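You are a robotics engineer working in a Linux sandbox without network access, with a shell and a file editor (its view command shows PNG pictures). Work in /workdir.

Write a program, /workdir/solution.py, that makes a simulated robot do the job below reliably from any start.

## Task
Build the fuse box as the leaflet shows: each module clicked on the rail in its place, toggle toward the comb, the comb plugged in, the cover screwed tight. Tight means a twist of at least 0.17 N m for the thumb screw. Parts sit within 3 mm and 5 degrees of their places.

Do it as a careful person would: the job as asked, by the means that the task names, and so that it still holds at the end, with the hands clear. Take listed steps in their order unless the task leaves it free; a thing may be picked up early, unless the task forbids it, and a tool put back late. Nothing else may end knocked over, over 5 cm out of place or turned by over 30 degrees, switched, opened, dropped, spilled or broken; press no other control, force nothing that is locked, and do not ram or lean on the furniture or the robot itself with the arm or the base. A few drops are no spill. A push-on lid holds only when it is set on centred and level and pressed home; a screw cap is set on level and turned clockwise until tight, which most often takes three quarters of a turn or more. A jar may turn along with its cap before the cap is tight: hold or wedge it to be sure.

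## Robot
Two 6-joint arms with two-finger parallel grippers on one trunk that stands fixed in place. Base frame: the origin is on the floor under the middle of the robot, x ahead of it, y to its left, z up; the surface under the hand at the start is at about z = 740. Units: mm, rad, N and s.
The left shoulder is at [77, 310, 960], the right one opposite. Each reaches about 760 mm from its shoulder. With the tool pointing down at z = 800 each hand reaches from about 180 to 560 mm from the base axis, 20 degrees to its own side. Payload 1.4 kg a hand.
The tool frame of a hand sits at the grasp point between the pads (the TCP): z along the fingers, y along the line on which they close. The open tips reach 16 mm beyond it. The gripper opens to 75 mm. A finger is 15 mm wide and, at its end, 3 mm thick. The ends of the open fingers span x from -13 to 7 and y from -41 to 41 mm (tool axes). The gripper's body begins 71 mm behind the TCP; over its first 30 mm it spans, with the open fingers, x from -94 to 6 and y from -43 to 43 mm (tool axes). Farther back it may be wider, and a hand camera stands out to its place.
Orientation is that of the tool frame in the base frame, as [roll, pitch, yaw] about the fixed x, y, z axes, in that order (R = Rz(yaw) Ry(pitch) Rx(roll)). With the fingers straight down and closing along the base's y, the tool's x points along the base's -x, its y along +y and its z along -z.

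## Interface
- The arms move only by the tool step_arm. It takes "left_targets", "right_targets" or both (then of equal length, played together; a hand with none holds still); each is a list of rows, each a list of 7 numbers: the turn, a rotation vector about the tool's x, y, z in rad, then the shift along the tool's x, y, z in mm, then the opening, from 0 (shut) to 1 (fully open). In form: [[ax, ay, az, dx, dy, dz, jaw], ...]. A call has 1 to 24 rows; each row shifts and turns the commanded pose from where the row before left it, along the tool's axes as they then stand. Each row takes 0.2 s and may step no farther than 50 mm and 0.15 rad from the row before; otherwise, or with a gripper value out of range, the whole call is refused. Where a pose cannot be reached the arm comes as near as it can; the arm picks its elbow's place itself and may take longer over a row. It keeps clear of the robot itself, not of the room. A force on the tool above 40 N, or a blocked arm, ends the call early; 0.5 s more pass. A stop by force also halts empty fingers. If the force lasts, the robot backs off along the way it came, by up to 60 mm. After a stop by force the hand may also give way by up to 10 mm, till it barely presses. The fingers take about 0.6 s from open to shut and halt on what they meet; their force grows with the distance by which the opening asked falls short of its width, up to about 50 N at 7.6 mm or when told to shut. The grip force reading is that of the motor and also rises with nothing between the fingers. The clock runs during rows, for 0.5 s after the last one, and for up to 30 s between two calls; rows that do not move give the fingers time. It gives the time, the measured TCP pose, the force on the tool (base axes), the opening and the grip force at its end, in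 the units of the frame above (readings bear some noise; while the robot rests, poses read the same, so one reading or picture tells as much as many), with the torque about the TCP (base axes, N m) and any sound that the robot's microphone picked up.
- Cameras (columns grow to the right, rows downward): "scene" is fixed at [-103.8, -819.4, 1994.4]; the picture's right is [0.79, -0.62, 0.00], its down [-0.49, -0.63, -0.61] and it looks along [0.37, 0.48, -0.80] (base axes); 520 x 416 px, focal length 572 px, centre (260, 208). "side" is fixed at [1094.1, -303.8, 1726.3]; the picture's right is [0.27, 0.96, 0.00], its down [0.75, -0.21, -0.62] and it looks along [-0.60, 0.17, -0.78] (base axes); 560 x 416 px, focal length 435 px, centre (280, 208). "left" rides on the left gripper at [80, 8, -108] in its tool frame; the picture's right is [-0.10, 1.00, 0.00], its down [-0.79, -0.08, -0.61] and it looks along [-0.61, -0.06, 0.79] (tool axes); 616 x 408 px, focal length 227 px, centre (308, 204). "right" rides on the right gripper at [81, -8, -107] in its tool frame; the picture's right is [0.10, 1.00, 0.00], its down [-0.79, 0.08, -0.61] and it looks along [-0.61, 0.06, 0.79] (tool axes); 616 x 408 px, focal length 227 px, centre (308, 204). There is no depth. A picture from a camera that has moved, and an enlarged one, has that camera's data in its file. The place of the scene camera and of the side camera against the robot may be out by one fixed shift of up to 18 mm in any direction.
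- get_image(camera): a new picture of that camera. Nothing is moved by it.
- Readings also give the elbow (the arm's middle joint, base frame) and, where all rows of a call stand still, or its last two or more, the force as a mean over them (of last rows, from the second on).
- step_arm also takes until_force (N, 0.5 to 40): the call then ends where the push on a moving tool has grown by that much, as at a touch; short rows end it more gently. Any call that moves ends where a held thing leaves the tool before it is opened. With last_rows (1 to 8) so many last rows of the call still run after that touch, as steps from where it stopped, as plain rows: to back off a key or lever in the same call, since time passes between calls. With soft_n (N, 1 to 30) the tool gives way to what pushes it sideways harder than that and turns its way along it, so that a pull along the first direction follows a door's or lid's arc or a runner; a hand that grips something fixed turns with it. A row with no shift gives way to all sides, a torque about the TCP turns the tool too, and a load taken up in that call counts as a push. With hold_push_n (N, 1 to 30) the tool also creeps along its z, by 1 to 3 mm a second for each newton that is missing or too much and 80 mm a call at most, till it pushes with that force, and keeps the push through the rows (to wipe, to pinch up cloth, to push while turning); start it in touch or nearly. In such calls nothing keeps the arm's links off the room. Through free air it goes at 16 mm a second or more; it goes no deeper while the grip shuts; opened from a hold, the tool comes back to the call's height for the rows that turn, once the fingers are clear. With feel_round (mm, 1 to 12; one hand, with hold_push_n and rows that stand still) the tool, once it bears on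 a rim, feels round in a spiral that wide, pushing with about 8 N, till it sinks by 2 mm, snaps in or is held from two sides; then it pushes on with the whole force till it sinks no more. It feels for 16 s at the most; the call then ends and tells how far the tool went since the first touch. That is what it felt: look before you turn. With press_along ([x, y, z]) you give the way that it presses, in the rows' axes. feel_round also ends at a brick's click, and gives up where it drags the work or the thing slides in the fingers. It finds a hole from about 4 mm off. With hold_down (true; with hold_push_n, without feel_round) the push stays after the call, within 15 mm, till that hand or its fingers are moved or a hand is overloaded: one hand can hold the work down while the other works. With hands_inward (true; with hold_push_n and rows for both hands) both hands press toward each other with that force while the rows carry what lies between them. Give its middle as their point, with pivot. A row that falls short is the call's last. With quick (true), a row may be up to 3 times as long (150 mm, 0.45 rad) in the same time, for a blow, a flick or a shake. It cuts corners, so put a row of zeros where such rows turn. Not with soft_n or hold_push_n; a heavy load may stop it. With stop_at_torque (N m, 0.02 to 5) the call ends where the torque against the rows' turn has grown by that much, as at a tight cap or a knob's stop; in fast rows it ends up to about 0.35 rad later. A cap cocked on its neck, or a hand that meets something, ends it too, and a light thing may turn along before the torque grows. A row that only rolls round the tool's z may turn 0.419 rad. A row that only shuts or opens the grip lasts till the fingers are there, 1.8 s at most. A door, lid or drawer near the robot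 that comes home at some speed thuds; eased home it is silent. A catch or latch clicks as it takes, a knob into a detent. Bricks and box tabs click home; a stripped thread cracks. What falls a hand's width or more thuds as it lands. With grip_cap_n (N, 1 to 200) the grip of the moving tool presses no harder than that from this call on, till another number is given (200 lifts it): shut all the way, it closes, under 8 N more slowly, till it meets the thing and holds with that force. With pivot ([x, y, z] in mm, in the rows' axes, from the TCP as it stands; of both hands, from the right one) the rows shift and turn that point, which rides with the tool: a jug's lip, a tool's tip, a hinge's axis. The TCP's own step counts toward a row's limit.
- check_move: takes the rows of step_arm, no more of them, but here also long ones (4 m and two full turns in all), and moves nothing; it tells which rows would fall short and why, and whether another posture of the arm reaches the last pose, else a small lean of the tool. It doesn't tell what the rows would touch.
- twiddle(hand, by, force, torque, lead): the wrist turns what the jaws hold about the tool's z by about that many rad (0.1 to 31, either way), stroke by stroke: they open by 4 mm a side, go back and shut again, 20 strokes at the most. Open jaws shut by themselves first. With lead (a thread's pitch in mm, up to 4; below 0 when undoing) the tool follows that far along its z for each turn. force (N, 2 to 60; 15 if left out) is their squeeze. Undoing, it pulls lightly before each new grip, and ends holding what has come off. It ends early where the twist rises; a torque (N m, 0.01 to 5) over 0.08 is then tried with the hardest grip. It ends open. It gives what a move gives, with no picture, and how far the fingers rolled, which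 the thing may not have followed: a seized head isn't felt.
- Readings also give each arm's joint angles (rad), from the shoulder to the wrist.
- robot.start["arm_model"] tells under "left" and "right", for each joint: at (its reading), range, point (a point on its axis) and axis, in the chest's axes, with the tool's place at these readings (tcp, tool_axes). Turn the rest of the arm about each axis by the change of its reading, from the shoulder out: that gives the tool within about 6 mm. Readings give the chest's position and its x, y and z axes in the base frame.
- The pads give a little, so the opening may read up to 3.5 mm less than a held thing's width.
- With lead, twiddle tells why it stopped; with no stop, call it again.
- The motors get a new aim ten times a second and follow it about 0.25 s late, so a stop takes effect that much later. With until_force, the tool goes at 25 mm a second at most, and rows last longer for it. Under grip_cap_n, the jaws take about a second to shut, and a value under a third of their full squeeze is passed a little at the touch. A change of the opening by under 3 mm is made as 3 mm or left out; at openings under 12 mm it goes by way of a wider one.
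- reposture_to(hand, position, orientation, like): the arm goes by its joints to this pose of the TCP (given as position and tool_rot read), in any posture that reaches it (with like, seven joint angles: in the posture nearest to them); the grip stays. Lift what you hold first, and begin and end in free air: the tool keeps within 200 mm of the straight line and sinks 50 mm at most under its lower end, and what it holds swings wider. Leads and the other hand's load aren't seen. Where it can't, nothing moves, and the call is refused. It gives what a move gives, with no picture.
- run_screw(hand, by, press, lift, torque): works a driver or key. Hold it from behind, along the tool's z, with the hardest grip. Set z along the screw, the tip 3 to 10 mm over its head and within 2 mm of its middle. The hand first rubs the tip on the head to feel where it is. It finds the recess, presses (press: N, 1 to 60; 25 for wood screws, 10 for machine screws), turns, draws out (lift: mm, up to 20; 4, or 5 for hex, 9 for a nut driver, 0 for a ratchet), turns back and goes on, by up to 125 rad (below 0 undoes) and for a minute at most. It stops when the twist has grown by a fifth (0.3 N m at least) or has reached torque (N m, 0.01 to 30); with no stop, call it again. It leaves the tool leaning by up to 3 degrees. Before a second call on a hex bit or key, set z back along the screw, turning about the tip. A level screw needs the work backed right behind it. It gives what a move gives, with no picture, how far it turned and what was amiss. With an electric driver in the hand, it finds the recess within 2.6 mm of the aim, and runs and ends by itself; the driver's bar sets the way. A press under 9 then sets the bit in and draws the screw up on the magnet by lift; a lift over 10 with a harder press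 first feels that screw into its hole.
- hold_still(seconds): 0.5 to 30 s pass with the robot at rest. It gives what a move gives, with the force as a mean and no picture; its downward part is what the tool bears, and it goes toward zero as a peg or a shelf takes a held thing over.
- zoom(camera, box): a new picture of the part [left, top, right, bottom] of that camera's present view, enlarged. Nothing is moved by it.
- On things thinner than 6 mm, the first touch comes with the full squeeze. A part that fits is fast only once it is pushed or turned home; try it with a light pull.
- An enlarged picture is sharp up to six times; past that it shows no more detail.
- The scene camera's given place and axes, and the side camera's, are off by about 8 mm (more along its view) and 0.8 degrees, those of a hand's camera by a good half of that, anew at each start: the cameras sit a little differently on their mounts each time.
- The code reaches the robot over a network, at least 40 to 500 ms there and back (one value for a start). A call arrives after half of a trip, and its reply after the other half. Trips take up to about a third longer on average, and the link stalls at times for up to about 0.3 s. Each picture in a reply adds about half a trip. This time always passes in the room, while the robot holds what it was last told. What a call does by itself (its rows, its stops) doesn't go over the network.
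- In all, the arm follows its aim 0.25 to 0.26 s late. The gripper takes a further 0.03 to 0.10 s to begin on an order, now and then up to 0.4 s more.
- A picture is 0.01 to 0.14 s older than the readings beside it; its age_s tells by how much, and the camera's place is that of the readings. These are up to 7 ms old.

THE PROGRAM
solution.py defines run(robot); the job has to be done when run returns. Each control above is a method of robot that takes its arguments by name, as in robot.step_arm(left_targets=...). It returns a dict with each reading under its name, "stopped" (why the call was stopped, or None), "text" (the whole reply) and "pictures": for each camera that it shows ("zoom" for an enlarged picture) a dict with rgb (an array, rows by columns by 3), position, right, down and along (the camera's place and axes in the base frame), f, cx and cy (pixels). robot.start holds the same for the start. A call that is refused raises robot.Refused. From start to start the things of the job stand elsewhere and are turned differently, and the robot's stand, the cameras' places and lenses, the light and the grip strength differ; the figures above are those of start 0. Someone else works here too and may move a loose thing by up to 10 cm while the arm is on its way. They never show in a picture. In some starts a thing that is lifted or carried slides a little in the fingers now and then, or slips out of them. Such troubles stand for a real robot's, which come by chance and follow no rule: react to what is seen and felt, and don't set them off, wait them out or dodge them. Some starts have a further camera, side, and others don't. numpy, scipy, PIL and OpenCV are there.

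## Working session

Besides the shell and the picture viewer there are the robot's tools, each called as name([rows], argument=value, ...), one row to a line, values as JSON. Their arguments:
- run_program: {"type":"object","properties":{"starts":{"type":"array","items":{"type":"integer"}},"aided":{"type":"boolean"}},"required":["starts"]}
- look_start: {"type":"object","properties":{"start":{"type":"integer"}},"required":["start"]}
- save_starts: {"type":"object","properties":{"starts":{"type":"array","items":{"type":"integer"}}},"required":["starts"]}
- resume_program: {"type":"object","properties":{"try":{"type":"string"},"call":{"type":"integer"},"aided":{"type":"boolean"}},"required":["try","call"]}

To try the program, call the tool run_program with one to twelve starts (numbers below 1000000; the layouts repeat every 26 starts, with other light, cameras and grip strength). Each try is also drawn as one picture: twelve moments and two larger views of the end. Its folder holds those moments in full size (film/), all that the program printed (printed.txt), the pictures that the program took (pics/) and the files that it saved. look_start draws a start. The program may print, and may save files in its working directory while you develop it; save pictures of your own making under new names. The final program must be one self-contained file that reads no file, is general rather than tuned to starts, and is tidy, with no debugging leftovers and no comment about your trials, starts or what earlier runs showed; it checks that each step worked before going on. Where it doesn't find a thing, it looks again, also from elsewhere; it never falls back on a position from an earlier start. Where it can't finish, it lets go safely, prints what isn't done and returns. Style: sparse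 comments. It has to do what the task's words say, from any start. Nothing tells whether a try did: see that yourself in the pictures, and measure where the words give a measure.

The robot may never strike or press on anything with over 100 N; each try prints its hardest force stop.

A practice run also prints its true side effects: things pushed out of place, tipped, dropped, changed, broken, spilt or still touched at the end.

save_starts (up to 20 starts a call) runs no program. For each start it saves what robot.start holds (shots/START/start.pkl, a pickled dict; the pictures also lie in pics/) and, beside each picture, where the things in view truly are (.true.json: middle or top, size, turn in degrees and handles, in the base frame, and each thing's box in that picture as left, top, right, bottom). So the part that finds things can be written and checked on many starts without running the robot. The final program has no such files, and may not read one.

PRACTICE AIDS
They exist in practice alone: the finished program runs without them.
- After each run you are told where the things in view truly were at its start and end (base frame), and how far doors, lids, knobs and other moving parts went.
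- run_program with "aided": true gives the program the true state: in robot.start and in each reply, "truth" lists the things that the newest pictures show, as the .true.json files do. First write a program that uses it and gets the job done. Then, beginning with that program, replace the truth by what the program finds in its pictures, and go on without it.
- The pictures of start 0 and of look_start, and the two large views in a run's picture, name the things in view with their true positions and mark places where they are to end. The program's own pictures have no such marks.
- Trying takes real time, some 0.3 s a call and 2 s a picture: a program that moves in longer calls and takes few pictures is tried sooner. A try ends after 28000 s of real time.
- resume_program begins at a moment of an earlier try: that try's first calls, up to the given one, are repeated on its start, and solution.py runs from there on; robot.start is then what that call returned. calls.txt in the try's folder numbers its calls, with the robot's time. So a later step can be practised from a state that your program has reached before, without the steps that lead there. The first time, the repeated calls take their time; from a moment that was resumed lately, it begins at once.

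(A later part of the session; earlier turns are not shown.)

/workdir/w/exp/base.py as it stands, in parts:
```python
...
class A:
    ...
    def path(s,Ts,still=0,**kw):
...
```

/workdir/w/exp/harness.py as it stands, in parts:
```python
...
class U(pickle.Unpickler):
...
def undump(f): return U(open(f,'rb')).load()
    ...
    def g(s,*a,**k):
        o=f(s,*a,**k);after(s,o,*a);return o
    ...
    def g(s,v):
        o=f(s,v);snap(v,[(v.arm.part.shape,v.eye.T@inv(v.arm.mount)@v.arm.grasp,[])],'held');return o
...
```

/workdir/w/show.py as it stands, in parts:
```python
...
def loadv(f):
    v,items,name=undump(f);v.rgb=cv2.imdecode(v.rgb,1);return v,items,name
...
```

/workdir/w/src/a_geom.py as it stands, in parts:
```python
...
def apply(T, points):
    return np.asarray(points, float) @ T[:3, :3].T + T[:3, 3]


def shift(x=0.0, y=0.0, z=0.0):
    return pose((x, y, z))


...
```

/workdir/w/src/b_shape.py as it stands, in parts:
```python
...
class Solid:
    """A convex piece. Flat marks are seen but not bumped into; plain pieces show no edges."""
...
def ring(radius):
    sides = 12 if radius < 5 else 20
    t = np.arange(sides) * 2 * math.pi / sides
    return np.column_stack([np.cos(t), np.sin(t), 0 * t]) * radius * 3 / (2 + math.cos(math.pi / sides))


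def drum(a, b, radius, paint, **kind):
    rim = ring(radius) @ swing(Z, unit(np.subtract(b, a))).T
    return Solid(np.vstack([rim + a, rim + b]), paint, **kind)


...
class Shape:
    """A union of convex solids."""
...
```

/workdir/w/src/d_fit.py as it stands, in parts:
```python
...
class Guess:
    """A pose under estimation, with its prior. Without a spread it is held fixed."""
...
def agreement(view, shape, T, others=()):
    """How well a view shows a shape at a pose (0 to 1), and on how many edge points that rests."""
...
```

```bash
cd /workdir; cat w/src/c_models.py w/src/h_job.py
```

```text
from b_shape import *

# ---------------------------------------------------------------- the things of the job
# Each is modelled as it sits in the finished box: x along the rail, y toward the bars, z up.

BASE, FLOOR, SEAT, RAIL_Y, RAIL_TOP, PITCH = 17.4, 22.0, 23.0, -12.0, 29.5, 18.0
WALL_TOP, POST_X, POST_TOP, LID = 43.7, 110.0, 89.5, 91.2
SOCKET_X, SOCKET_Y, SOCKET_TOP = 46.0, 58.0, 30.2
SHOULDER, NOSE, PIN_Y, PIN, PIN_HOLE = 50.0, 72.0, -32.0, 9.6, 8.0
COVER_TOP, RIB_TOP, RIBS_Y = 54.5, 72.5, (-59.0, 35.0)
BOARD, SHAFT = 12.0, 14.0
RATINGS = ("orange", "blue", "blue", "yellow", "yellow", "red")


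def box_shape():
    s = [block(149.8, 105, (0, BASE), "wood"), block(126.8, 81.8, (BASE, FLOOR), "white", plain=True),
         block(84.7, span(RAIL_Y, 34.6), (FLOOR, RAIL_TOP), "steel")]
    s += frame((-130, 130), (-85, 85), (-126.8, 126.8), (-81.8, 81.8), (BASE, WALL_TOP), "white")
    for e, colour in ((-1, "blue"), (1, "green")):
        inner = span(e * SOCKET_X, 70.6), span(SOCKET_Y, 12.4)
        s += [drum((e * POST_X, 0, FLOOR), (e * POST_X, 0, POST_TOP), 8.2, "white"), spot((e * POST_X, 0, POST_TOP), Z, 2.9, "any"),
              block(span(e * 76.3, 7.6), span(RAIL_Y, 30), (RAIL_TOP, 43.6), "black"),
              block(*inner, (FLOOR - 0.5, FLOOR + 0.1), colour, flat=True, plain=True)]
        s += frame(span(e * SOCKET_X, 77), span(SOCKET_Y, 18.7), *inner, (FLOOR, SOCKET_TOP), "white")
    s += [label(span((k - 1.5) * PITCH, 16.8), span(38.5, 15), FLOOR + 0.4, c) for k, c in enumerate(RATINGS)]
    s += [label(span(k * PITCH, 0.8), span(RAIL_Y, 33.6), RAIL_TOP, "black") for k in range(-2, 4)]
    return Shape(s)


def module_shape(width, colour):
    w, hole = width / 2, (width - 17.5) / 2
    return Shape([block(w, 41, (7.4, SHOULDER), "white"), block(w, (-41, -17.9), (0, 7.4), "white"),
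                  block(w, (17.9, 41), (0, 7.4), "white"), block(w - 0.2, 22.4, (SHOULDER, NOSE), colour),
                  block(w - 3.4, (-14.2, -7.5), (NOSE, 79.2), "black"), label(w - 1.8, (-17, 1), NOSE, "black"),
                  spot((hole, PIN_Y, SHOULDER), Z, 3.1, "black"), spot((hole, -PIN_Y, SHOULDER), Z, 3.0, "steel")])


def bar_shape(colour):
    s = [block(35, 5.95, (0, 28), colour)]
    for x in (np.arange(6) - 2.5) * 11.1:
        s += [spot((x, 0, 28), Z, 3.0, "any")] + [spot((x, e * 5.95, 18.6), e * Y, 2.5, "black") for e in (-1, 1)]
    return Shape(s)


def comb_shape():
    pins = [drum((k * PITCH, 0, 0.2), (k * PITCH, 0, PIN), 1.7, "copper") for k in range(-3, 4)]
    return Shape([block(60.8, (-14.2, 3.8), (PIN, 12), "copper"), block(60.8, (-14.2, -7.6), (12, 24), "black")] + pins)


def cover_shape():
    s = frame((-134, 134), (-89, 89), (-131, 131), (-86, 86), (0, COVER_TOP), "white")
    s += frame((-131, 131), (-86, 86), (-72.9, 72.9), span(RAIL_Y, 46.6), (COVER_TOP - 2.4, COVER_TOP), "white")
    s += [block(73.5, span(y, 6.2), (COVER_TOP, RIB_TOP), "white") for y in RIBS_Y]
    s += [spot((e * POST_X, 0, COVER_TOP), Z, 3.2, "black") for e in (-1, 1)]
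    sign = [(-100, 47.5), (-70, 47.5), (-85, 73.3)]
    s.append(Solid([(x, y, COVER_TOP + z) for x, y in sign for z in (-0.6, 0.04)], "yellow", flat=True))
    return Shape(s)


BOX, COMB, COVER = box_shape(), comb_shape(), cover_shape()
WINDOW = block(73, span(RAIL_Y, 47), (COVER_TOP - 3, COVER_TOP), "any").corners
MODULE = module_shape(35.4, "white")
BREAKERS = {colour: module_shape(17.5, colour) for colour in RATINGS}
BARS = {colour: bar_shape(colour) for colour in ("blue", "green")}
SCREW = Shape([Solid(np.vstack([ring(r) + z * Z for z, r in ((18, 11.4), (19.1, 12.3), (28.9, 12.3), (30, 11.4))]), "black"),
               drum((0, 0, SHAFT), (0, 0, 18), 5.8, "black"), drum((0, 0, 0), (0, 0, SHAFT), 2.0, "steel")])

BREAKER_BOARD = Shape([block(105, 145, (0, BOARD), "wood")] + [block(span(x, 4), span(22, 70), (12, 18), "wood") for x in (-76.5, -34)])
COVER_BOARD = Shape([block(140, 145, (0, BOARD), "wood"), block((-97, -85), (3, 133), (12, 28), "wood")]
                    + [drum((-100, y, 12), (-100, y, 28), 8, "wood") for y in (-60, -120)]
                    + [block((-107, -103), span(y, 12), (12, 24), "wood") for y in (37, 91)])

FINGER_LEVELS = ((16, 4.5, -3, 0.4, 2.6), (14, 6.5, -5.2, 0, 2.9), (-13.3, 6.9, -30.3, 0.7, 7.5),
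                 (-45, 6.6, -60, 2.9, 21), (-63, 7, -93, 3, 23))
FINGERS = {}


def fingers(width, wider=None):
    """Both fingers at an opening, or all the room that they take between two openings, in the tool frame."""
    key = shut, wide = round(width * 2) / 4, round(min(75, width if wider is None else wider) * 2) / 4
    if key not in FINGERS:
        rings = [[(x, y, z) for x in (front, back) for y in (inner + shut, outer + max(shut, wide))]
                 for z, front, back, inner, outer in FINGER_LEVELS]
        FINGERS[key] = Shape([Solid(np.array(a + b) * [1, e, 1], "black") for a, b in zip(rings, rings[1:]) for e in (-1, 1)])
    return FINGERS[key]


PALM = Shape([block((-94, 9), 52, (-84, -58), "black"), drum((-44, 0, -84), (-44, 0, -200), 34, "black")])
HAND = Shape(PALM.solids + [block((0, 104), 30, (-140, -100), "black")])
FOREARM = Shape([drum((0, 0, -20), (0, 0, 275), 48, "white")])
WRIST = Shape([drum((0, 0, -20), (0, 0, 90), 46, "black")])
BACKDROP = Shape([block((785, 900), 1200, (TABLE, 1300), "any")])
TRUNK = Shape([block((-100, 182), 432, (780, 880), "black"), block((-100, 60), 70, (880, 1600), "black")]
              + [block((0, 135), span(y, 130), (880, 1030), "black") for y in (-300, 300)])
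from g_plan import *

# ---------------------------------------------------------------- moving parts about

class Handler:
    """Finds parts, and picks them up, sets them down and passes them from hand to hand."""

    GRIP = 48.0
    SCANS = ((-25, 270, 1000, 0, 45), (-5, 310, 1090, 20, 45), (30, 410, 1030, 15, 45), (-5, 380, 1040, 15, -45))
    MORE_SCANS = ((35, 300, 1030, 0, -30), (-45, 330, 1040, 10, -40), (-30, 450, 1020, 25, 0), (10, 470, 1020, 25, 0), (0, 220, 1030, 0, 0))

    def __init__(self, robot):
        self.scene = Scene(robot)
        self.planner = Planner(self.scene)
        self.arms = self.scene.arms

    def other(self, arm):
        return self.arms[arm is self.arms[0]]

    def holder(self, thing):
        return next((arm for arm in self.arms if arm.part is thing), None)

    def check_hold(self, arm):
        """A part that slips may be gone, or may still hang on by a thinner piece."""
        if arm.part and arm.width < arm.held_width - 2.5:
            thing = arm.part
            thing.lose(arm.T @ arm.grasp)
            arm.grasp, arm.pinch, arm.held_width = shift(*-17 * arm.T[2, :3]) @ arm.grasp, None, arm.width
            if arm.width < 1.5:
                arm.part = None
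            raise Trouble(f"the {thing.name} slipped in the fingers")

    def travel(self, arm, T, jaw=None, exact=False):
        arm.jaw = arm.jaw if jaw is None else jaw
        path = self.planner.route(arm, arm.kin.reach(T, arm.offset))
        if path is None:
            raise Trouble("found no free way")
        stop = arm.follow(path)
        self.check_hold(arm)
        if stop:
            raise Trouble("the arm was stopped on its way")
        if exact:
            arm.resync(arm.aim)

    def slide(self, arm, T, mm=12.0):
        stop = arm.slide(T, mm)
        self.check_hold(arm)
        if stop:
            raise Trouble("the arm was stopped")

    def creep(self, arm, T, mm=5.0):
        """A straight move close to things, in legs too short for the hand to press hard on one."""
        start = arm.T
        legs = math.ceil(gap(start, T)[0] / 17 + 1e-6)
        for k in range(1, legs + 1):
            leg = blend(start, T, k / legs)
            self.slide(arm, leg, mm)
            way = unit(T[:3, 3] - start[:3, 3])
            behind = arm.nearest(leg)[:3, 3] - arm.T[:3, 3]
            if behind @ way > 9:
                print("blocked", behind, arm.force)
                arm.slide(shift(*-12 * way) @ arm.T, mm)
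                raise Trouble("something was in the way")

    def park(self, arm):
        T = pointing((240, arm.sign * 480, 1020), arm.sign * 45, 5, 0)
        if gap(arm.T, T)[0] > 40:
            self.travel(arm, T)

    @staticmethod
    def vantage(arm, point, roll, distance, tilt=0):
        """A tool pose from which the hand camera looks at a point."""
        for tilt in range(tilt, 60, 2):
            T = pointing((0, 0, 0), heading(point - arm.kin.points[0]) / DEG, tilt, roll * arm.sign)
            T[:3, 3] = point - T[:3, :3] @ (unit((-0.35, 0, 1)) * distance + arm.mount[:3, 3])
            if arm.kin.inverse(T, arm.offset)[1] > 0.1:
                return T
        return pointing(arm.kin.points[0] + 260 * unit((point - arm.kin.points[0]) * [1, 1, 0]) + 110 * Z,
                        heading(point - arm.kin.points[0]) / DEG, 0, roll * arm.sign)

    def scans(self, places, arms=None):
        views = []
        for arm in arms or self.arms:
            self.park(self.other(arm))
            for facing, r, z, tilt, roll in places:
                p = arm.kin.points[0] * [1, 1, 0] + rot(Z * facing * arm.sign * DEG) @ (r, 0, z)
                self.travel(arm, pointing(p, facing * arm.sign, tilt, roll * arm.sign), 10)
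                views.append(arm.scan())
        return views

    def survey(self):
        scene = self.scene
        for arm in self.arms:
            arm.resync(arm.motors)
            arm.find_mount()
        views, close = self.scans(self.SCANS), []
        scene.detect_box(views)
        if scene.box.T is None:
            views += self.scans(self.MORE_SCANS)
            scene.detect_box(views)
        if scene.box.T is None:
            raise Trouble("the box was not found")
        for arm in self.arms[::-1]:
            self.park(self.other(arm))
            for roll, distance, tilt in ((-60, 280, 15), (0, 460, 20), (55, 280, 22)):
                self.travel(arm, self.vantage(arm, scene.box.middle, roll, distance, tilt))
                close.append(arm.look(apply(scene.box.T, BOX.corners), 45))
        scene.calibrate(close + views)
        scene.balance(close + views)
        scene.detect_all(views)
        if any(thing.T is None for thing in scene.parts):
            views += self.scans(self.MORE_SCANS)
            scene.calibrate(views)
            scene.detect_all(views)

    def free_arm(self, point):
        arm = self.arms[int(point[1] < 0)]
        return self.other(arm) if arm.part else arm

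    def missing(self):
        return [t for t in self.scene.parts if self.scene.place_of(t) is None]

    def find(self, thing):
        """Looks for a part around where it last was, and then everywhere. Also checks on its neighbours."""
        scene, views = self.scene, []
        if thing.T is not None:
            thing.lose(thing.T)
        if thing.last is not None:
            near = np.append(thing.last[:2], scene.ground(thing.last[None]) + 15)
            arm = self.free_arm(near)
            self.park(self.other(arm))
            for roll, distance in ((0, 340), (65, 330), (-65, 330)):
                self.travel(arm, self.vantage(arm, near, roll, distance), 10)
                views.append(arm.scan())
                scene.recheck(views[-1], near)
                thing.T = None
                if scene.detect(views, thing) > 0.38 and not self.missing():
                    return
            for lost in [thing] + [t for t in self.missing() if t is not thing and t.last is not None]:
                if lost is thing or scene.detect(views, lost) < 0.38:
                    scene.rummage(views, lost)
        for places in (self.SCANS, self.MORE_SCANS):
            if thing.T is None:
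                views += self.scans(places)
                if scene.detect(views, thing) < 0.3 and thing.last is not None:
                    scene.rummage(views, thing)
        if thing.T is None:
            raise Trouble(f"the {thing.name} was not found")

    def view_of(self, arm, thing, border=12.0):
        return arm.look(apply(self.scene.place_of(thing), thing.shape.corners), border, 1.6 if thing.shape is SCREW else 4)

    def has_room(self, arm, thing, G, width):
        grounded = copy.copy(thing)
        self.scene.put_on_ground(grounded)
        obstacles = self.planner.obstacles(arm, [thing], alone=True)
        return np.isfinite(self.planner.fits(arm, grounded.T @ G, width, obstacles, arm.jaw - width, tight=0.2))

    def pick(self, thing, step):
        """Picks a part up. Returns False, with the part untouched, where it does not lie as the step assumed."""
        scene, arm, table = self.scene, step.arm, self.planner.grasps(thing)
        planned, G, width = thing.T, inv(thing.T) @ step.tool, table.width[step.pinch]
        self.park(self.other(arm))
        self.travel(arm, step.tool @ shift(z=-75), self.planner.opening(step.tool, width, 16, (thing.shape, thing.T)), True)
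        for border, mm, back in ((35, 25, 30), (12, 5, 26)):
            view = self.view_of(arm, thing, border)
            if border > 12:
                scene.track_around(view, thing)
            if scene.track(view, thing, mm) < 0.3:
                self.slide(arm, shift(z=40) @ arm.T @ shift(z=-20))
                self.find(thing)
                return False
            thing.T = min((thing.T @ S for S in thing.spins), key=lambda T: gap(T, planned)[1])
            if thing.shape is SCREW:
                thing.T[:3, :3] = swing(planned[:3, 2], thing.T[:3, 2]) @ planned[:3, :3]
            far, angle = gap(thing.T @ G, step.tool)
            if far > 14 or angle > 12 * DEG or not self.has_room(arm, thing, G, width):
                return False
            if border > 12:
                self.slide(arm, thing.T @ G @ shift(z=-back))
        goal = arm.nearest(thing.T @ G)
        fine = min(1.2, (arm.jaw - width) / 7)
        arm.settle(goal @ shift(z=-26), fine, 3, 1.5)
        self.creep(arm, goal @ shift(z=-10), 6)
        arm.settle(goal @ shift(z=-10), fine, 2, 1.5, tries=2)
        self.creep(arm, goal, 4)
        arm.settle(goal, 1.2, 1.2, 1.5, tries=2)
        print("at grasp", pose_error(goal, arm.T) * [1, 1, 1, 57, 57, 57])
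        self.close(arm, thing, step.pinch, thing.T)
        self.slide(arm, shift(z=15) @ arm.T, 5)
        self.slide(arm, shift(z=45) @ arm.T)
        self.see_grip(arm)
        return True

    def close(self, arm, thing, pinch, T):
        """Shuts the fingers on a part at a pose, and takes the part to have lined up with them."""
        table, jaw = self.planner.grasps(thing), arm.jaw
        if arm.grip(0, grip_cap_n=self.GRIP):
            arm.grip(0)
        print("closed", thing.name, arm.width, "of", table.width[pinch])
        if not max(0.8, table.width[pinch] - 4.5) < arm.width < table.width[pinch] + 7:
            arm.grip(jaw)
            self.slide(arm, arm.T @ shift(z=-45))
            raise Trouble(f"the fingers missed the {thing.name}")
        M, point = inv(arm.T) @ T, table.point[pinch]
        M = turn(rotvec(swing(M[:3, :3] @ table.G[pinch, :3, 1], Y)), apply(M, point)) @ M
        arm.part, arm.pinch, arm.held_width, arm.grasp = thing, pinch, arm.width, shift(y=-apply(M, point)[1]) @ M

    def see_grip(self, arm):
        """Looks at the held part. Returns False if it proves to be the other way round."""
        thing, view = arm.part, self.view_of(arm, arm.part, 15)
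        self.scene.see_held(view)
        if not thing.is_reversed(view, arm.T @ arm.grasp):
            return True
        arm.grasp = arm.grasp @ thing.twin
        table = self.planner.grasps(thing)
        off = np.array([gap(G, inv(arm.grasp)) for G in table.G]) @ (1, 60)
        arm.pinch = int(np.argmin(off + 10 * np.abs(table.width - table.width[arm.pinch])))
        self.scene.see_held(view)
        return False

    def lower(self, arm, goal, beyond, point=(0, 0, 0)):
        """Goes down to a tool pose and on until something bears the hand. Returns how far above the pose that is."""
        arm.settle(shift(z=7) @ goal, 0.8, 2, 1, point, tries=3)
        for depth in np.arange(0, beyond + 1, 3.5):
            arm.follow(arm.line(shift(z=-depth) @ goal, 2.5, start=shift(z=min(7, 3.5 - depth) if depth else 7) @ goal), free=False)
            height = apply(arm.T, point)[2] - apply(goal, point)[2]
            if height > 3.5 - depth:
                break
        return height

    def release(self, arm, wider=14.0, back=45.0):
        thing = arm.part
        arm.relax()
        thing.T, arm.part = arm.T @ arm.grasp, None
        arm.grip(min(75, arm.held_width + 0.5 + wider))
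        arm.send([arm.aim], still=1)
        self.slide(arm, arm.T @ shift(z=-18), 5)
        if back > 18:
            self.slide(arm, arm.T @ shift(z=18 - back))

    def put_down(self, arm):
        """Gets rid of a part that is held in a way that leads nowhere."""
        thing, tool = arm.part, self.planner.landing(arm)
        if tool is None:
            raise Trouble(f"found no place to put the {thing.name} down")
        print("put down", thing.name, tool[:3, 3], tilt_of(tool))
        if np.linalg.norm((tool - arm.T)[:2, 3]) > 8 or gap(tool, arm.T)[1] > 10 * DEG:
            self.park(self.other(arm))
            self.travel(arm, shift(z=35) @ tool)
        if arm.T[2, 3] > tool[2, 3] + 14:
            self.slide(arm, shift(z=14) @ tool, 8)
        self.lower(arm, shift(z=5) @ tool, 18)
        self.release(arm)
        thing.lose(thing.T)

    def set_down(self, step):
        arm, thing = step.arm, step.arm.part
        self.park(self.other(arm))
        self.travel(arm, shift(z=35) @ step.end @ inv(arm.grasp), exact=True)
        if not self.see_grip(arm):
            return False
        goal = step.end @ inv(arm.grasp)
        self.creep(arm, shift(z=9) @ goal, 8)
        print("set down", thing.name, round(self.lower(arm, goal, 18), 1), pose_error(goal, arm.T) * [1, 1, 1, 57, 57, 57])
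        self.release(arm)
        if self.scene.track(self.view_of(arm, thing, 30), thing, 10) < 0.3:
            self.find(thing)
        return True

    def hand_over(self, step, after):
        scene, giver, taker, thing = self.scene, step.arm, after.arm, step.arm.part
        table = self.planner.grasps(thing)
        self.park(taker)
        self.travel(giver, step.end @ inv(giver.grasp))
        if not self.see_grip(giver):
            return
        T, G = giver.T @ giver.grasp, table.G[after.pinch]
        self.travel(taker, T @ G @ shift(z=-65), min(75, table.width[after.pinch] + 14), True)
        for mm, back in ((14, 28), (4, 24)):
            shown = [np.vstack([apply(part, thing.shape.corners), apply(hand, fingers(taker.width).corners[:32])])
                     for part, hand in ((T, taker.T), (giver.T @ giver.grasp, giver.T @ giver.grasp @ inv(T) @ taker.T))]
            score, T = scene.see_offered(taker.look(shown[0], mm + 10), giver.look(shown[1], mm + 10), T, mm)
            if score < 0.25:
                self.slide(taker, taker.T @ shift(z=-40))
                raise Trouble(f"the {thing.name} was not seen in the other hand")
            self.slide(taker, T @ G @ shift(z=-back), 8)
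        taker.settle(T @ G @ shift(z=-24), 1, 1, 1.2)
        self.creep(taker, T @ G, 4)
        taker.settle(T @ G, 0.8, 0.8, 1.2, tries=3)
        self.close(taker, thing, after.pinch, T)
        self.release(giver, 8)
        self.check_hold(taker)
        self.see_grip(taker)
        self.park(giver)

    def unblock(self, thing):
        """Moves away a part that leaves no room to take hold of another."""
        near = [(clearance([(t.shape, t.T)], [(thing.shape, thing.T)], 130), k, t) for k, t in enumerate(self.scene.parts)
                if t is not thing and t.T is not None and not (t.seated or t.fast)]
        near = [t for room, _, t in sorted(near) if room < 130]
        zone = [(Shape([block(110, 110, (-60, 200), "any")]), pose(thing.middle), 0)]
        for blockers in [[t] for t in near[:4]] + [near[:k] for k in range(2, len(near) + 1)]:
            if self.planner.chain(thing, None, (), blockers):
                for blocker in blockers:
                    if self.planner.chain(blocker, zone):
                        return self.bring(blocker, zone)
        raise Trouble(f"found no way to handle the {thing.name}")

    def swap(self, thing):
        """Exchanges a part for a loose one of the same kind, if there is one."""
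        for twin in self.scene.parts:
            if twin is not thing and twin.shape is thing.shape and twin.T is not None and not (twin.seated or twin.fast):
                thing.T, twin.T, thing.shunned, twin.shunned = twin.T, thing.T, twin.shunned, thing.shunned
                return True
        return False

    def look_closely(self, thing):
        arm = self.free_arm(thing.middle)
        self.park(self.other(arm))
        self.travel(arm, self.vantage(arm, thing.middle, 0, 200 + thing.shape.radius), 30)
        view = self.view_of(arm, thing, 60)
        self.scene.track_around(view, thing)
        if self.scene.track(view, thing, 20) < 0.3:
            self.find(thing)

    def bring(self, thing, keep_clear=None):
        """Gets a part into a grip in which it can be fitted, or sets it down out of the way. Returns the last step."""
        remedies = [self.look_closely] + [self.swap] * (keep_clear is None)
        for _ in range(14):
            if thing.T is None and not self.holder(thing):
                self.find(thing)
            steps = self.planner.chain(thing, keep_clear, thing.shunned)
            print("chain", thing.name, steps and [f"{s.arm.name} {self.planner.grasps(thing).width[s.pinch]} {s.kind}" for s in steps])
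            if steps is None and self.holder(thing):
                self.put_down(self.holder(thing))
                raise Trouble(f"found no way to go on with the {thing.name}")
            if steps is None:
                (remedies.pop(0) if remedies else self.unblock)(thing)
                continue
            step = steps[0]
            if not self.holder(thing):
                thing.shunned.append((step.arm, step.pinch))
                self.pick(thing, step)
                thing.shunned.pop()
            elif step.kind == "air":
                self.hand_over(step, steps[1])
            elif step.kind == "fit":
                return step
            elif self.set_down(step) and len(steps) == 1:
                return step
        raise Trouble(f"could not get a good grip on the {thing.name}")


# ---------------------------------------------------------------- bringing the box within reach

class Mover(Handler):
    WALL = np.array([0, -83.5, 35.0])
    station = None

    def corridor(self, station):
        return [(BOX, blend(self.scene.box.T, station, t), 0) for t in np.linspace(0.15, 1, 8)]

    def blockers(self, station):
        return [t for t in self.scene.things[1:] if t.T is not None and not t.seated
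                and clearance([(t.shape, t.T)], self.corridor(station)) < (8 if t in self.scene.boards else 12)]

    def choose_station(self):
        """The place for the box within reach of both hands that needs the least cleared away."""
        def cost(station):
            blockers = self.blockers(station)
            return (sum(100 if t in self.scene.boards else 3 if t in self.scene.screws else 2 for t in blockers)
                    + abs(station[1, 3] - 20) / 25 + abs(station[0, 3] - 335) / 15)
        return min((pose((x, y, TABLE), rot(-Z * math.pi / 2)) for x in (335, 350, 365) for y in range(-40, 71, 10)), key=cost)

    def hold_on_box(self, station):
        """An arm and a grasp on the box's near wall, and the way that it can draw the box."""
        planner, box = self.planner, self.scene.box
        obstacles = planner.obstacles(self.arms[0], [box], alone=True)
        for share in (1.0, 0.75, 0.5, 0.3):
            way, options = [blend(box.T, station, t) for t in np.linspace(0, share, 5)], []
            for arm, tilt, lean, flip in itertools.product(self.arms, range(-45, 46, 5), (0, 5, 10, 15, 20), (1, -1)):
                G = turn(Y * tilt * DEG, self.WALL) @ turn(X * lean * DEG, self.WALL) @ tool_pose(self.WALL + 9 * Z, -Z, Y * flip)
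                options.append((planner.strain(arm, np.array(way) @ G, TABLE + 17).max() + abs(tilt) / 30 + lean / 6, arm, G))
            for cost, arm, G in sorted(options, key=lambda o: o[0]):
                if cost < np.inf and all(planner.fits(arm, T @ G, 3, obstacles, 24) < np.inf for T in way[::-1]):
                    return arm, G, way
        raise Trouble("found no way to take hold of the box")

    def drag_box(self, station):
        scene, box = self.scene, self.scene.box
        arm, G, way = self.hold_on_box(station)
        self.park(self.other(arm))
        self.travel(arm, box.T @ G @ shift(z=-70), 27)
        seen = scene.see_box(arm.look(), 12)
        if seen is None or gap(seen, way[0])[0] > 20:
            return
        self.slide(arm, seen @ G @ shift(z=-25))
        arm.settle(seen @ G @ shift(z=-25), 2, 3, 2)
        self.creep(arm, seen @ G, 6)
        arm.grip(0, grip_cap_n=35)
        print("box wall", arm.width)
        for T in way[1:]:
            if arm.follow(arm.line(T @ G, 15), free=False):
                break
        box.T = levelled(arm.T @ inv(G))
        scene.calibration.forget_box()
        arm.relax()
        arm.grip(27)
        self.slide(arm, arm.T @ shift(z=-40))
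        self.slide(arm, shift(z=70) @ arm.T, 20)
        scene.see_box(arm.look(), 25)

    def station_box(self):
        """Draws the box to where the hands can work on it from straight above."""
        scene = self.scene
        if self.station is not None and gap(scene.box.T, self.station)[0] < 40 and gap(scene.box.T, self.station)[1] < 12 * DEG:
            return
        station = self.station = self.choose_station()
        for _ in range(12):
            far, angle = gap(scene.box.T, station)
            print("box at", scene.box.T[:2, 3], heading(scene.box.T[:3, 0]) / DEG, "station", station[:2, 3])
            if far < 20 and angle < 6 * DEG:
                return
            blockers = [t for t in self.blockers(station) if t in scene.parts]
            if blockers:
                self.bring(blockers[0], self.corridor(station))
            else:
                self.drag_box(station)
        raise Trouble("the box could not be drawn near")
```

```bash
cd /workdir; cat w/show.py w/exp/ed.py; ls runs/041_start0/v | tail -30; /usr/bin/env python3 w/show.py 041_start0 1036 1134
```

```text
import sys;sys.path[:0]=['/workdir/w/exp']
from harness import *
from util import tile
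def loadv(f):
    v,items,name=undump(f);v.rgb=cv2.imdecode(v.rgb,1);return v,items,name
if __name__=='__main__':
    run=glob.glob(f'/workdir/runs/{sys.argv[1]}*')[0];ims=[]
    for n in sys.argv[2:]:
        L=[loadv(f) for f in sorted(glob.glob(f'{run}/v/{int(n):04d}_*'))]
        im=draw(L[0][0],[(s,L[0][0].eye.T@inv(v.eye.T)@T,o) for v,it,_ in L for s,T,o in it],f'{n} '+','.join(x[2] for x in L))
        ims.append(im if len(sys.argv)<4 else cv2.resize(im,(770,510) if len(sys.argv)<7 else (560,371),interpolation=cv2.INTER_AREA))
    cv2.imwrite('/workdir/w/o.png',tile(ims,min(len(ims),2 if len(ims)<5 else 3))[...,::-1])
def sub(f,a,b,n=1):
    f='/workdir/w/src/'+f if '/' not in f else f
    s=open(f).read(); assert s.count(a)>=1,(f,a)
    assert n==0 or s.count(a)==1,('many',f,a)
    open(f,'w').write(s.replace(a,b))
def between(f,a,b,new):
    f='/workdir/w/src/'+f if '/' not in f else f
    s=open(f).read(); i=s.index(a); j=s.index(b,i+1) if b else len(s)
    open(f,'w').write(s[:i]+new+s[j:])
1179_box.pkl
1185_box.pkl
1186_inspect.pkl
1205_box.pkl
1206_inspect.pkl
1215_box.pkl
1221_box.pkl
1222_inspect.pkl
1241_box.pkl
1242_inspect.pkl
1251_box.pkl
1257_box.pkl
1258_inspect.pkl
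1276_box.pkl
1277_inspect.pkl
1286_box.pkl
1292_box.pkl
1293_inspect.pkl
1315_box.pkl
1316_inspect.pkl
1325_box.pkl
1331_box.pkl
1332_inspect.pkl
1448_box.pkl
1449_inspect.pkl
1458_box.pkl
1464_box.pkl
1465_inspect.pkl
1486_box.pkl
1487_inspect.pkl
```

View /workdir/w/o.png

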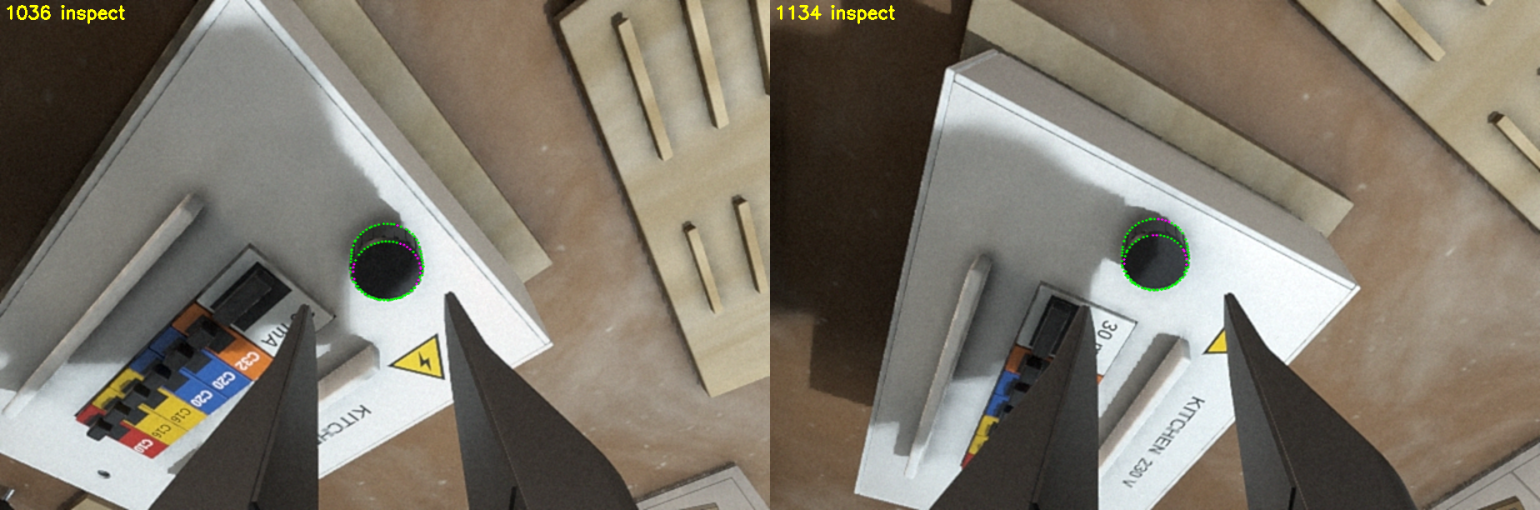

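```bash
cd /workdir; cat w/src/d_fit.py
```

```text
from b_shape import *

# ---------------------------------------------------------------- pictures and model fitting

class Guess:
    """A pose under estimation, with its prior. Without a spread it is held fixed."""

    def __init__(self, T, mm=None, deg=None, about=(0, 0, 0)):
        self.T, self.prior, self.about = T.copy(), T.copy(), np.array(about, float)
        self.weight = None
        if mm is not None:
            spread = np.concatenate([np.broadcast_to(mm, 3), np.broadcast_to(deg, 3) * DEG])
            self.weight = np.diag(1 / spread ** 2)

    def centre(self):
        return apply(self.T, self.about)

    def offset(self):
        return np.concatenate([self.centre() - apply(self.prior, self.about), rotvec(self.T[:3, :3] @ self.prior[:3, :3].T)])

    def nudge(self, d):
        self.T = shift(*d[:3]) @ turn(d[3:], self.centre()) @ self.T


def camera_pose(picture):
    R = np.column_stack([picture["right"], picture["down"], picture["along"]]).astype(float)
    u, _, vt = np.linalg.svd(R)
    return pose(picture["position"], u @ vt)


def find_blobs(image, paint):
    u, v, top = chroma(image)
    if paint in ("black", "white"):
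        small = cv2.resize(image, None, fx=0.25, fy=0.25, interpolation=cv2.INTER_AREA).clip(0, 255).astype(np.uint8)
        around = cv2.resize(cv2.medianBlur(small, 41), image.shape[1::-1]).astype(np.float32) + 10
        if paint == "black":
            masks = [(top < share * around.max(axis=2)) & (v < tint) for share, tint in ((0.6, 0.12), (0.8, 0.02))]
        else:
            masks = [(image[..., 2] > share * around[..., 2]) & (np.hypot(u, v) < 0.13) for share in (1.0, 1.3)]
    else:
        pu, pv = PAINTS[paint][:2]
        size = math.hypot(pu, pv)
        share, off = (u * pu + v * pv) / size ** 2, np.abs(u * pv - v * pu) / size
        masks = [(share > least) & (off < 0.04 + 0.14 * share) & (top > 45) for least in (0.55, 0.75)]
    found = []
    for mask in masks:
        mask = cv2.morphologyEx(mask.astype(np.uint8), cv2.MORPH_CLOSE, np.ones((3, 3)))
        _, _, stats, middles = cv2.connectedComponentsWithStats(cv2.morphologyEx(mask, cv2.MORPH_OPEN, np.ones((2, 2))))
        found += [(2 * middle, 4.0 * area) for middle, area in zip(middles[1:], stats[1:, 4]) if area > 10]
    return found


class View:
    """A picture with the estimate of the pose that it was taken from."""

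    def __init__(self, picture, eye, gains=1.0):
        self.f, self.c = float(picture["f"]), np.array([picture["cx"], picture["cy"]]) - 0.5
        self.rgb = np.asarray(picture["rgb"])
        self.size = np.array(self.rgb.shape[1::-1])
        self.eye, self.riders = eye, []
        self.balance(gains)

    def balance(self, gains):
        self.gains, self._levels, self._blobs = np.float32(gains), [], {}

    def blobs(self, paint):
        """Patches of a paint: the middle and the area of each, in pixels."""
        if paint not in self._blobs:
            self._blobs[paint] = find_blobs(self.level(1).astype(np.float32), paint)
        return self._blobs[paint]

    def level(self, k):
        if not self._levels:
            raw = self.rgb.astype(np.float32)
            glare = np.clip((raw.min(axis=2, keepdims=True) - 215) / 30, 0, 1)
            raw *= self.gains + glare * (1 - self.gains)
            self._levels.append(cv2.convertScaleAbs(cv2.GaussianBlur(raw, (0, 0), 0.6)))
        while len(self._levels) <= k:
            self._levels.append(cv2.pyrDown(self._levels[-1]))
        return self._levels[k]

    def sample(self, uv, k=0):
        flat = (uv / 2 ** k).reshape(len(uv), -1, 2).astype(np.float32)
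        out = cv2.remap(self.level(k), flat, None, cv2.INTER_LINEAR, borderMode=cv2.BORDER_REPLICATE)
        return out.reshape(*uv.shape[:-1], 3).astype(np.float32)

    def pixels(self, local):
        return local[..., :2] / np.maximum(local[..., 2:], 1e-3) * self.f + self.c

    def project(self, points):
        return self.pixels(apply(inv(self.eye.T), points))

    def rays(self, uv):
        uv = np.asarray(uv, float)
        return np.concatenate([(uv - self.c) / self.f, np.ones((*uv.shape[:-1], 1))], axis=-1)

    def on_level(self, uv, height):
        d = self.rays(uv) @ self.eye.T[:3, :3].T
        return self.eye.T[:3, 3] + d * (height - self.eye.T[2, 3]) / np.minimum(d[..., 2:], -1e-3)

    def scale(self, point):
        """Pixels per mm at a point."""
        return self.f / max(apply(inv(self.eye.T), point)[2], 40.0)

    def inside(self, uv, border=3):
        return np.all((uv > border) & (uv < self.size - 1 - border), axis=-1)

    def hidden(self, local, others):
        """Which points (camera frame) lie behind other shapes."""
        out = np.zeros(len(local), bool)
        if not len(local):
            return out
        C = inv(self.eye.T)
        directions = local / np.linalg.norm(local, axis=1, keepdims=True)
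        for shape, T, swell in self.riders + [(s, C @ T, w) for s, T, w in others]:
            middle = apply(T, shape.middle)
            reach, radius = np.linalg.norm(middle), shape.radius + 2 * swell
            near = ~out
            if reach > radius:
                near &= directions @ middle > math.sqrt(reach ** 2 - radius ** 2)
            if near.any():
                back = inv(T)
                out[near] = shape.bulk.cast(back[:3, 3], local[near] @ back[:3, :3].T, swell) > 1
        return out


class Outline:
    """The points of a shape's edges that a view should show, with the paints on both sides."""

    def __init__(self, view, shape, T, others=(), k=0, most=260):
        M = inv(view.eye.T) @ T
        back = inv(M)
        eye = back[:3, 3]
        a, b, n1, n2 = np.moveaxis(shape.edges, 1, 0)
        front1, front2 = np.sum((eye - a) * n1, axis=1) > 0, np.sum((eye - a) * n2, axis=1) > 0
        smooth = np.sum(n1 * n2, axis=1) > 0.7
        index = np.flatnonzero(np.where(smooth, front1 ^ front2, front1 | front2))
        a, b = a[index], b[index]
        depth = np.maximum(apply(M, (a + b) / 2)[:, 2], 90)
        length = np.linalg.norm((b - a) @ M[:2, :3].T, axis=1) * view.f / depth
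        ends = np.cumsum(length)
        at = np.arange(0.5, ends[-1], max(3.0 * 2 ** k, ends[-1] / (30 * most)))
        which = np.searchsorted(ends, at)
        share = 1 - (ends[which] - at) / length[which]
        points = a[which] + share[:, None] * (b - a)[which]
        local = apply(M, points)
        framed = np.flatnonzero((local[:, 2] > 30) & view.inside(view.pixels(local)))
        self.count = 0
        if not len(framed):
            return
        for budget in (int(2.2 * most), 8 * most):
            keep = framed[np.linspace(0, len(framed) - 1, min(len(framed), budget)).astype(int)]
            keep = keep[shape.cast(eye, points[keep] - eye) < 1 + 0.35 / local[keep, 2]]
            facing = len(keep)
            keep = keep[~view.hidden(local[keep], others)]
            if len(keep) > most / 2 or budget >= len(framed):
                break
        if not len(keep):
            return
        uv = view.pixels(local[keep])
        along = view.pixels(local[keep] + 1e-3 * (b - a)[which[keep]] @ M[:3, :3].T) - uv
        normal = along[:, ::-1] * [1, -1] / (np.linalg.norm(along, axis=1, keepdims=True) + 1e-12)
        side = 2.0 * 2 ** k * normal
        _, paint, faces = shape.cast(eye, view.rays(np.vstack([uv - side, uv + side])) @ back[:3, :3].T, faces=True)
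        paint, faces = paint.reshape(2, -1), faces.reshape(2, -1, 3)
        same = paint[0] == paint[1]
        good = ~same | ((np.sum(faces[0] * faces[1], axis=1) < 0.75) & (paint[0] >= 0))
        self.shown = len(keep) / facing
        keep = keep[good]
        self.count = len(keep)
        self.points, self.uv, self.normal, self.paint = points[keep], uv[good], normal[good], paint[:, good]
        self.edge, self.share = index[which[keep]], share[keep]
        lit = (faces[1] - faces[0])[good] @ T[2, :3]
        self.lighter = np.where(same[good] & (np.abs(lit) > 0.6), np.sign(lit), 0)
        black = (self.paint == PAINT["black"]).astype(int)
        self.lighter = np.where(same[good], self.lighter, black[0] - black[1])

    def measure(self, view, k, reach):
        """Edges found along each normal: their offsets in pixels and how well each fits."""
        step = 2 ** k
        s = np.arange(-reach - 2, reach + 3) * step
        line = self.uv[:, None] + s[None, :, None] * self.normal[:, None]
        along = 1.3 * step * (self.normal[:, ::-1] * [1, -1])[:, None]
        before, on, after = view.sample(line - along, k), view.sample(line, k), view.sample(line + along, k)
        colour = (before + on + after) / 3
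        rise = colour[:, 2:] - colour[:, :-2]
        noise = 5 + 0.045 * colour[:, 1:-1].mean(axis=2)
        across = np.sqrt(np.mean(rise ** 2, axis=2) + 2 * np.var(rise, axis=2))
        lengthwise = np.sqrt(np.mean((after - before)[:, 2:-2] ** 2, axis=2))
        left, mid, right = across[:, :-2], across[:, 1:-1], across[:, 2:]
        self.offsets = s[2:-2] + step * np.clip(0.5 * (left - right) / np.minimum(left - 2 * mid + right, -1e-3), -0.5, 0.5)
        fit = ((mid >= left) & (mid > right)) * mid ** 2 / (mid ** 2 + noise[:, 1:-1] ** 2 + 2 * lengthwise ** 2)
        fit *= np.where(rise[:, 1:-1].sum(axis=2) * self.lighter[:, None] < 0, 0.35, 1.0)
        sides = colour[:, :-4], colour[:, 4:]
        for own, other in ((0, 1), (1, 0)):
            paint = np.where(self.paint[own] < 0, ANY, self.paint[own])[:, None]
            fit *= 0.2 + 0.8 * likeness(sides[own], paint)
            tinted = (self.paint[other] != self.paint[own])[:, None] & (PAINT_TABLE[paint, 2] > 0)
            fit *= np.where(tinted, 1 - 0.5 * likeness(sides[other], paint), 1.0)
        self.fits = fit * view.inside(line[:, 2:-2], 1)

    def score(self, width=1.2):
        return float(np.max(self.fits * np.exp(-0.5 * (self.offsets / width) ** 2), axis=1).mean())


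def edge_slopes(view, outline, world):
    """Change of each edge offset (pixels) with a shift of its point in the base frame."""
    local = apply(inv(view.eye.T), world)
    n = outline.normal
    slope = np.column_stack([n, -np.sum(n * local[:, :2], axis=1) / local[:, 2]]) * view.f / local[:, 2:]
    return slope @ view.eye.T[:3, :3].T


def fit(sights, mm, least=0.0):
    """Adjusts the poses of shapes and cameras so that model edges meet picture edges.

    sights: (view, shape, guess, shapes in the way); mm: how far off the edges may be at first."""
    free = list({id(g): g for view, _, guess, _ in sights for g in (guess, view.eye) if g.weight is not None}.values())
    column = {id(g): slice(6 * i, 6 * i + 6) for i, g in enumerate(free)}
    scales = [view.scale(apply(guess.T, shape.middle)) for view, shape, guess, _ in sights]
    information = np.zeros((6 * len(free),) * 2)
    while True:
        last = mm * max(scales) < 3.5 or mm <= least
        terms = []
        for (view, shape, guess, others), scale in zip(sights, scales):
            pixels = max(mm * scale, 2.0)
            k = int(np.clip(math.ceil(math.log2(pixels / 9)), 0, 2))
            outline = Outline(view, shape, guess.T, others, k, 260 + 4 * len(shape.solids))
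            if outline.count < 4:
                continue
            outline.measure(view, k, min(14, math.ceil(pixels / 2 ** k) + 1))
            world = apply(guess.T, outline.points)
            slope = edge_slopes(view, outline, world)
            J = np.zeros((outline.count, 6 * len(free)))
            for g, sign in ((guess, 1), (view.eye, -1)):
                if g.weight is not None:
                    J[:, column[id(g)]] = sign * np.hstack([slope, np.cross(world - g.centre(), slope)])
            terms.append((outline, J, pixels, 2 ** k))
        prior, pull = np.zeros_like(information), np.zeros(6 * len(free))
        for g in free:
            prior[column[id(g)], column[id(g)]] = g.weight
            pull[column[id(g)]] = -g.weight @ g.offset()
        d = np.zeros(6 * len(free))
        for share in (0.6, 0.6, 0.45, 0.45, 0.33, 0.33, 0.25, 0.25):
            information, target = prior.copy(), pull.copy()
            for outline, J, pixels, step in terms:
                width = max(share * pixels, 0.6 * step)
                w = outline.fits * np.exp(-0.5 * ((outline.offsets - (J @ d)[:, None]) / width) ** 2)
                total = w.sum(axis=1) + 1e-9
                weight = total / (total + 0.2) / (2 * width + 0.3) ** 2
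                information += J.T @ (J * weight[:, None])
                target += J.T @ (weight * (w * outline.offsets).sum(axis=1) / total)
            d = np.linalg.solve(information, target)
        for g in free:
            g.nudge(d[column[id(g)]])
        if last:
            break
        mm *= 0.45
    if free:
        covariance = np.linalg.inv(information)
        for g in free:
            g.covariance = covariance[column[id(g)], column[id(g)]]


def agreement(view, shape, T, others=()):
    """How well a view shows a shape at a pose (0 to 1), and on how many edge points that rests."""
    outline = Outline(view, shape, T, others)
    if outline.count < 6:
        return 0.0, 0
    outline.measure(view, 0, 3)
    return outline.score(max(1.1, 0.35 * view.scale(apply(T, shape.middle)))), outline.count


class Finder:
    """Slides shapes over a picture, to find poses that are too far off for fitting."""

    BINS = 8

    def __init__(self, view, shape, middle, mm):
        scale = view.scale(middle)
        self.view, self.shape, self.mm = view, shape, mm
        self.k = k = int(np.clip(round(math.log2(scale * np.clip(max(shape.radius / 24, mm / 25), 0.9, 4.5))), 0, 3))
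        image, pad = view.level(k), (1.5 * shape.radius + mm) * scale / 2 ** k + 8
        centre, size = view.project(middle) / 2 ** k, np.array(image.shape[1::-1])
        self.corner = np.clip(centre - pad, 0, size - 8).astype(int)
        (left, top), (right, bottom) = self.corner, np.clip(centre + pad, self.corner + 8, size).astype(int)
        self.image = image[top:bottom, left:right].astype(np.float32)
        gx, gy = cv2.Sobel(self.image, -1, 1, 0, scale=0.25), cv2.Sobel(self.image, -1, 0, 1, scale=0.25)
        xx, yy, xy = (gx * gx).mean(axis=2), (gy * gy).mean(axis=2), (gx * gy).mean(axis=2)
        power = xx + yy + (8 + 0.06 * self.image.mean(axis=2)) ** 2
        self.edges = []
        for a in np.arange(self.BINS) * math.pi / self.BINS:
            c, s = math.cos(a), math.sin(a)
            response = ((c * c * xx + s * s * yy + 2 * c * s * xy) / power) ** 3
            self.edges.append(cv2.GaussianBlur(response.astype(np.float32), (0, 0), 0.9))
        self.paints = {}

    def paint_map(self, paint):
        if paint not in self.paints:
            self.paints[paint] = likeness(self.image, np.array(paint)).astype(np.float32)
        return self.paints[paint]

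    @staticmethod
    def gather(image, uv, reach, blank):
        """Sum of an image over points, for every shift within reach."""
        low, high = uv.min(axis=0) - reach, uv.max(axis=0) + reach + 1
        M = np.float32([[1, 0, -low[0]], [0, 1, -low[1]]])
        part = cv2.warpAffine(image, M, tuple(int(v) for v in high - low), flags=cv2.INTER_NEAREST, borderValue=blank)
        windows = np.lib.stride_tricks.sliding_window_view(part, (2 * reach + 1,) * 2)
        at = uv - low - reach
        return windows[at[:, 1], at[:, 0]].sum(axis=0)

    def slide(self, T, others=()):
        """The best score for shifts of a pose on its level, and the pose that gives it."""
        view, shape, step = self.view, self.shape, 2 ** self.k
        outline = Outline(view, shape, T, others, self.k, most=130)
        if outline.count < 8:
            return 0.0, T
        middle = apply(T, shape.middle)
        reach = int(min(60, self.mm * view.scale(middle) / step + 1))
        uv = outline.uv / step - self.corner
        bins = np.round(np.arctan2(outline.normal[:, 1], outline.normal[:, 0]) / math.pi * self.BINS).astype(int) % self.BINS
        cells = np.round(uv).astype(int)
        edges = sum(self.gather(self.edges[b], cells[bins == b], reach, 0.15) for b in np.unique(bins)) / outline.count
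        paints = outline.paint.ravel()
        sides = np.round(np.vstack([uv - 2 * outline.normal, uv + 2 * outline.normal])).astype(int)
        opposite = outline.paint[::-1].ravel()
        colour, total = 0.0, 1e-9
        for paint in np.unique(paints[(paints >= 0) & (paints != ANY)]):
            own, beside = paints == paint, (opposite == paint) & (paints < 0)
            weight = math.sqrt(own.sum())
            agree = self.gather(self.paint_map(paint), sides[own], reach, 0.3) / own.sum()
            if beside.any():
                agree = agree - 0.5 * self.gather(self.paint_map(paint), sides[beside], reach, 0.3) / own.sum()
            colour, total = colour + weight * agree, total + weight
        score = edges * (0.25 + np.maximum(colour / total, 0))
        row, col = np.unravel_index(score.argmax(), score.shape)
        moved = view.on_level(view.project(middle) + (np.array([col, row]) - reach) * step, middle[2])
        return float(score[row, col]), shift(*moved - middle) @ T
```

```bash
cd /workdir; cat > w/exp/k1.py <<'E'
import sys;sys.path[:0]=['/workdir/w/exp','/workdir/w']
from show import *
run='/workdir/runs/041_start0/v/'
def screw(r,ch=0.9,top=30,bot=18):
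    return Shape([Solid(np.vstack([ring(q) + z * Z for z, q in ((bot, r-ch), (bot+1.1, r), (top-1.1, r), (top, r-ch))]), "black"),
               drum((0, 0, SHAFT), (0, 0, bot), 5.8, "black"), drum((0, 0, 0), (0, 0, SHAFT), 2.0, "steel")])
job,_=undump(sorted(glob.glob('/workdir/runs/041_start0/state*.pkl'))[0])
goals=[t.goal for t in job.scene.screws]
for f in sorted(glob.glob(run+'*inspect*'))[:7]:
    n=int(os.path.basename(f)[:4])
    v,items,_=loadv(f)
    if items[0][0] is not SCREW: continue
    sh,T,others=items[0];B=others[-1][1]
    G=min((B@g for g in goals),key=lambda G:gap(G,T)[0])
    out=[]
    for r,mm in ((12.3,3),(12.6,3),(12.9,3),(12.3,(.4,.4,4)),(12.6,(.4,.4,4))):
        s=screw(r);g=Guess(shift(z=3)@G,mm,2 if mm==3 else 1,s.middle);fit([(v,s,g,others)],4)
        out.append(f"{r} {(apply(g.T,s.middle)-apply(G,s.middle)).round(1)} {agreement(v,s,g.T,others)[0]:.2f}")
    print(n,*out,sep=' | ')
E
python3 w/exp/k1.py
```

```text
1036 | 12.3 [-1.7  2.1  8.9] 0.61 | 12.6 [-0.7  1.2  6.4] 0.63 | 12.9 [0.4 0.4 3.9] 0.63 | 12.3 [-0.1  0.2  5.3] 0.48 | 12.6 [0.  0.6 5.1] 0.59
1134 | 12.3 [-1.3  2.7  4.3] 0.65 | 12.6 [-0.7  1.6  1.7] 0.64 | 12.9 [ 0.   0.3 -1.2] 0.67 | 12.3 [-0.1  0.5  0.5] 0.52 | 12.6 [-0.   0.4 -0.4] 0.62
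1150 | 12.3 [-2.1  2.5  4.9] 0.62 | 12.6 [-1.1  1.6  2.4] 0.63 | 12.9 [-0.1  0.7 -0. ] 0.64 | 12.3 [-0.2  0.4  1. ] 0.49 | 12.6 [-0.   0.5  0.4] 0.58
1170 | 12.3 [-1.4  2.7  4. ] 0.63 | 12.6 [-0.7  1.5  1.3] 0.64 | 12.9 [-0.1  0.3 -1.1] 0.66 | 12.3 [-0.1  0.5  0.4] 0.55 | 12.6 [-0.   0.3 -0.5] 0.62
1186 | 12.3 [-2.3  2.5  5.2] 0.65 | 12.6 [-1.2  1.6  2.6] 0.66 | 12.9 [-0.2  0.7  0.1] 0.65 | 12.3 [-0.2  0.3  0.8] 0.49 | 12.6 [-0.   0.5  0.4] 0.59
1206 | 12.3 [-1.4  2.9  4.4] 0.64 | 12.6 [-0.7  1.7  1.6] 0.67 | 12.9 [-0.1  0.6 -0.8] 0.65 | 12.3 [-0.1  0.5  0.3] 0.52 | 12.6 [-0.   0.4 -0.4] 0.60
```

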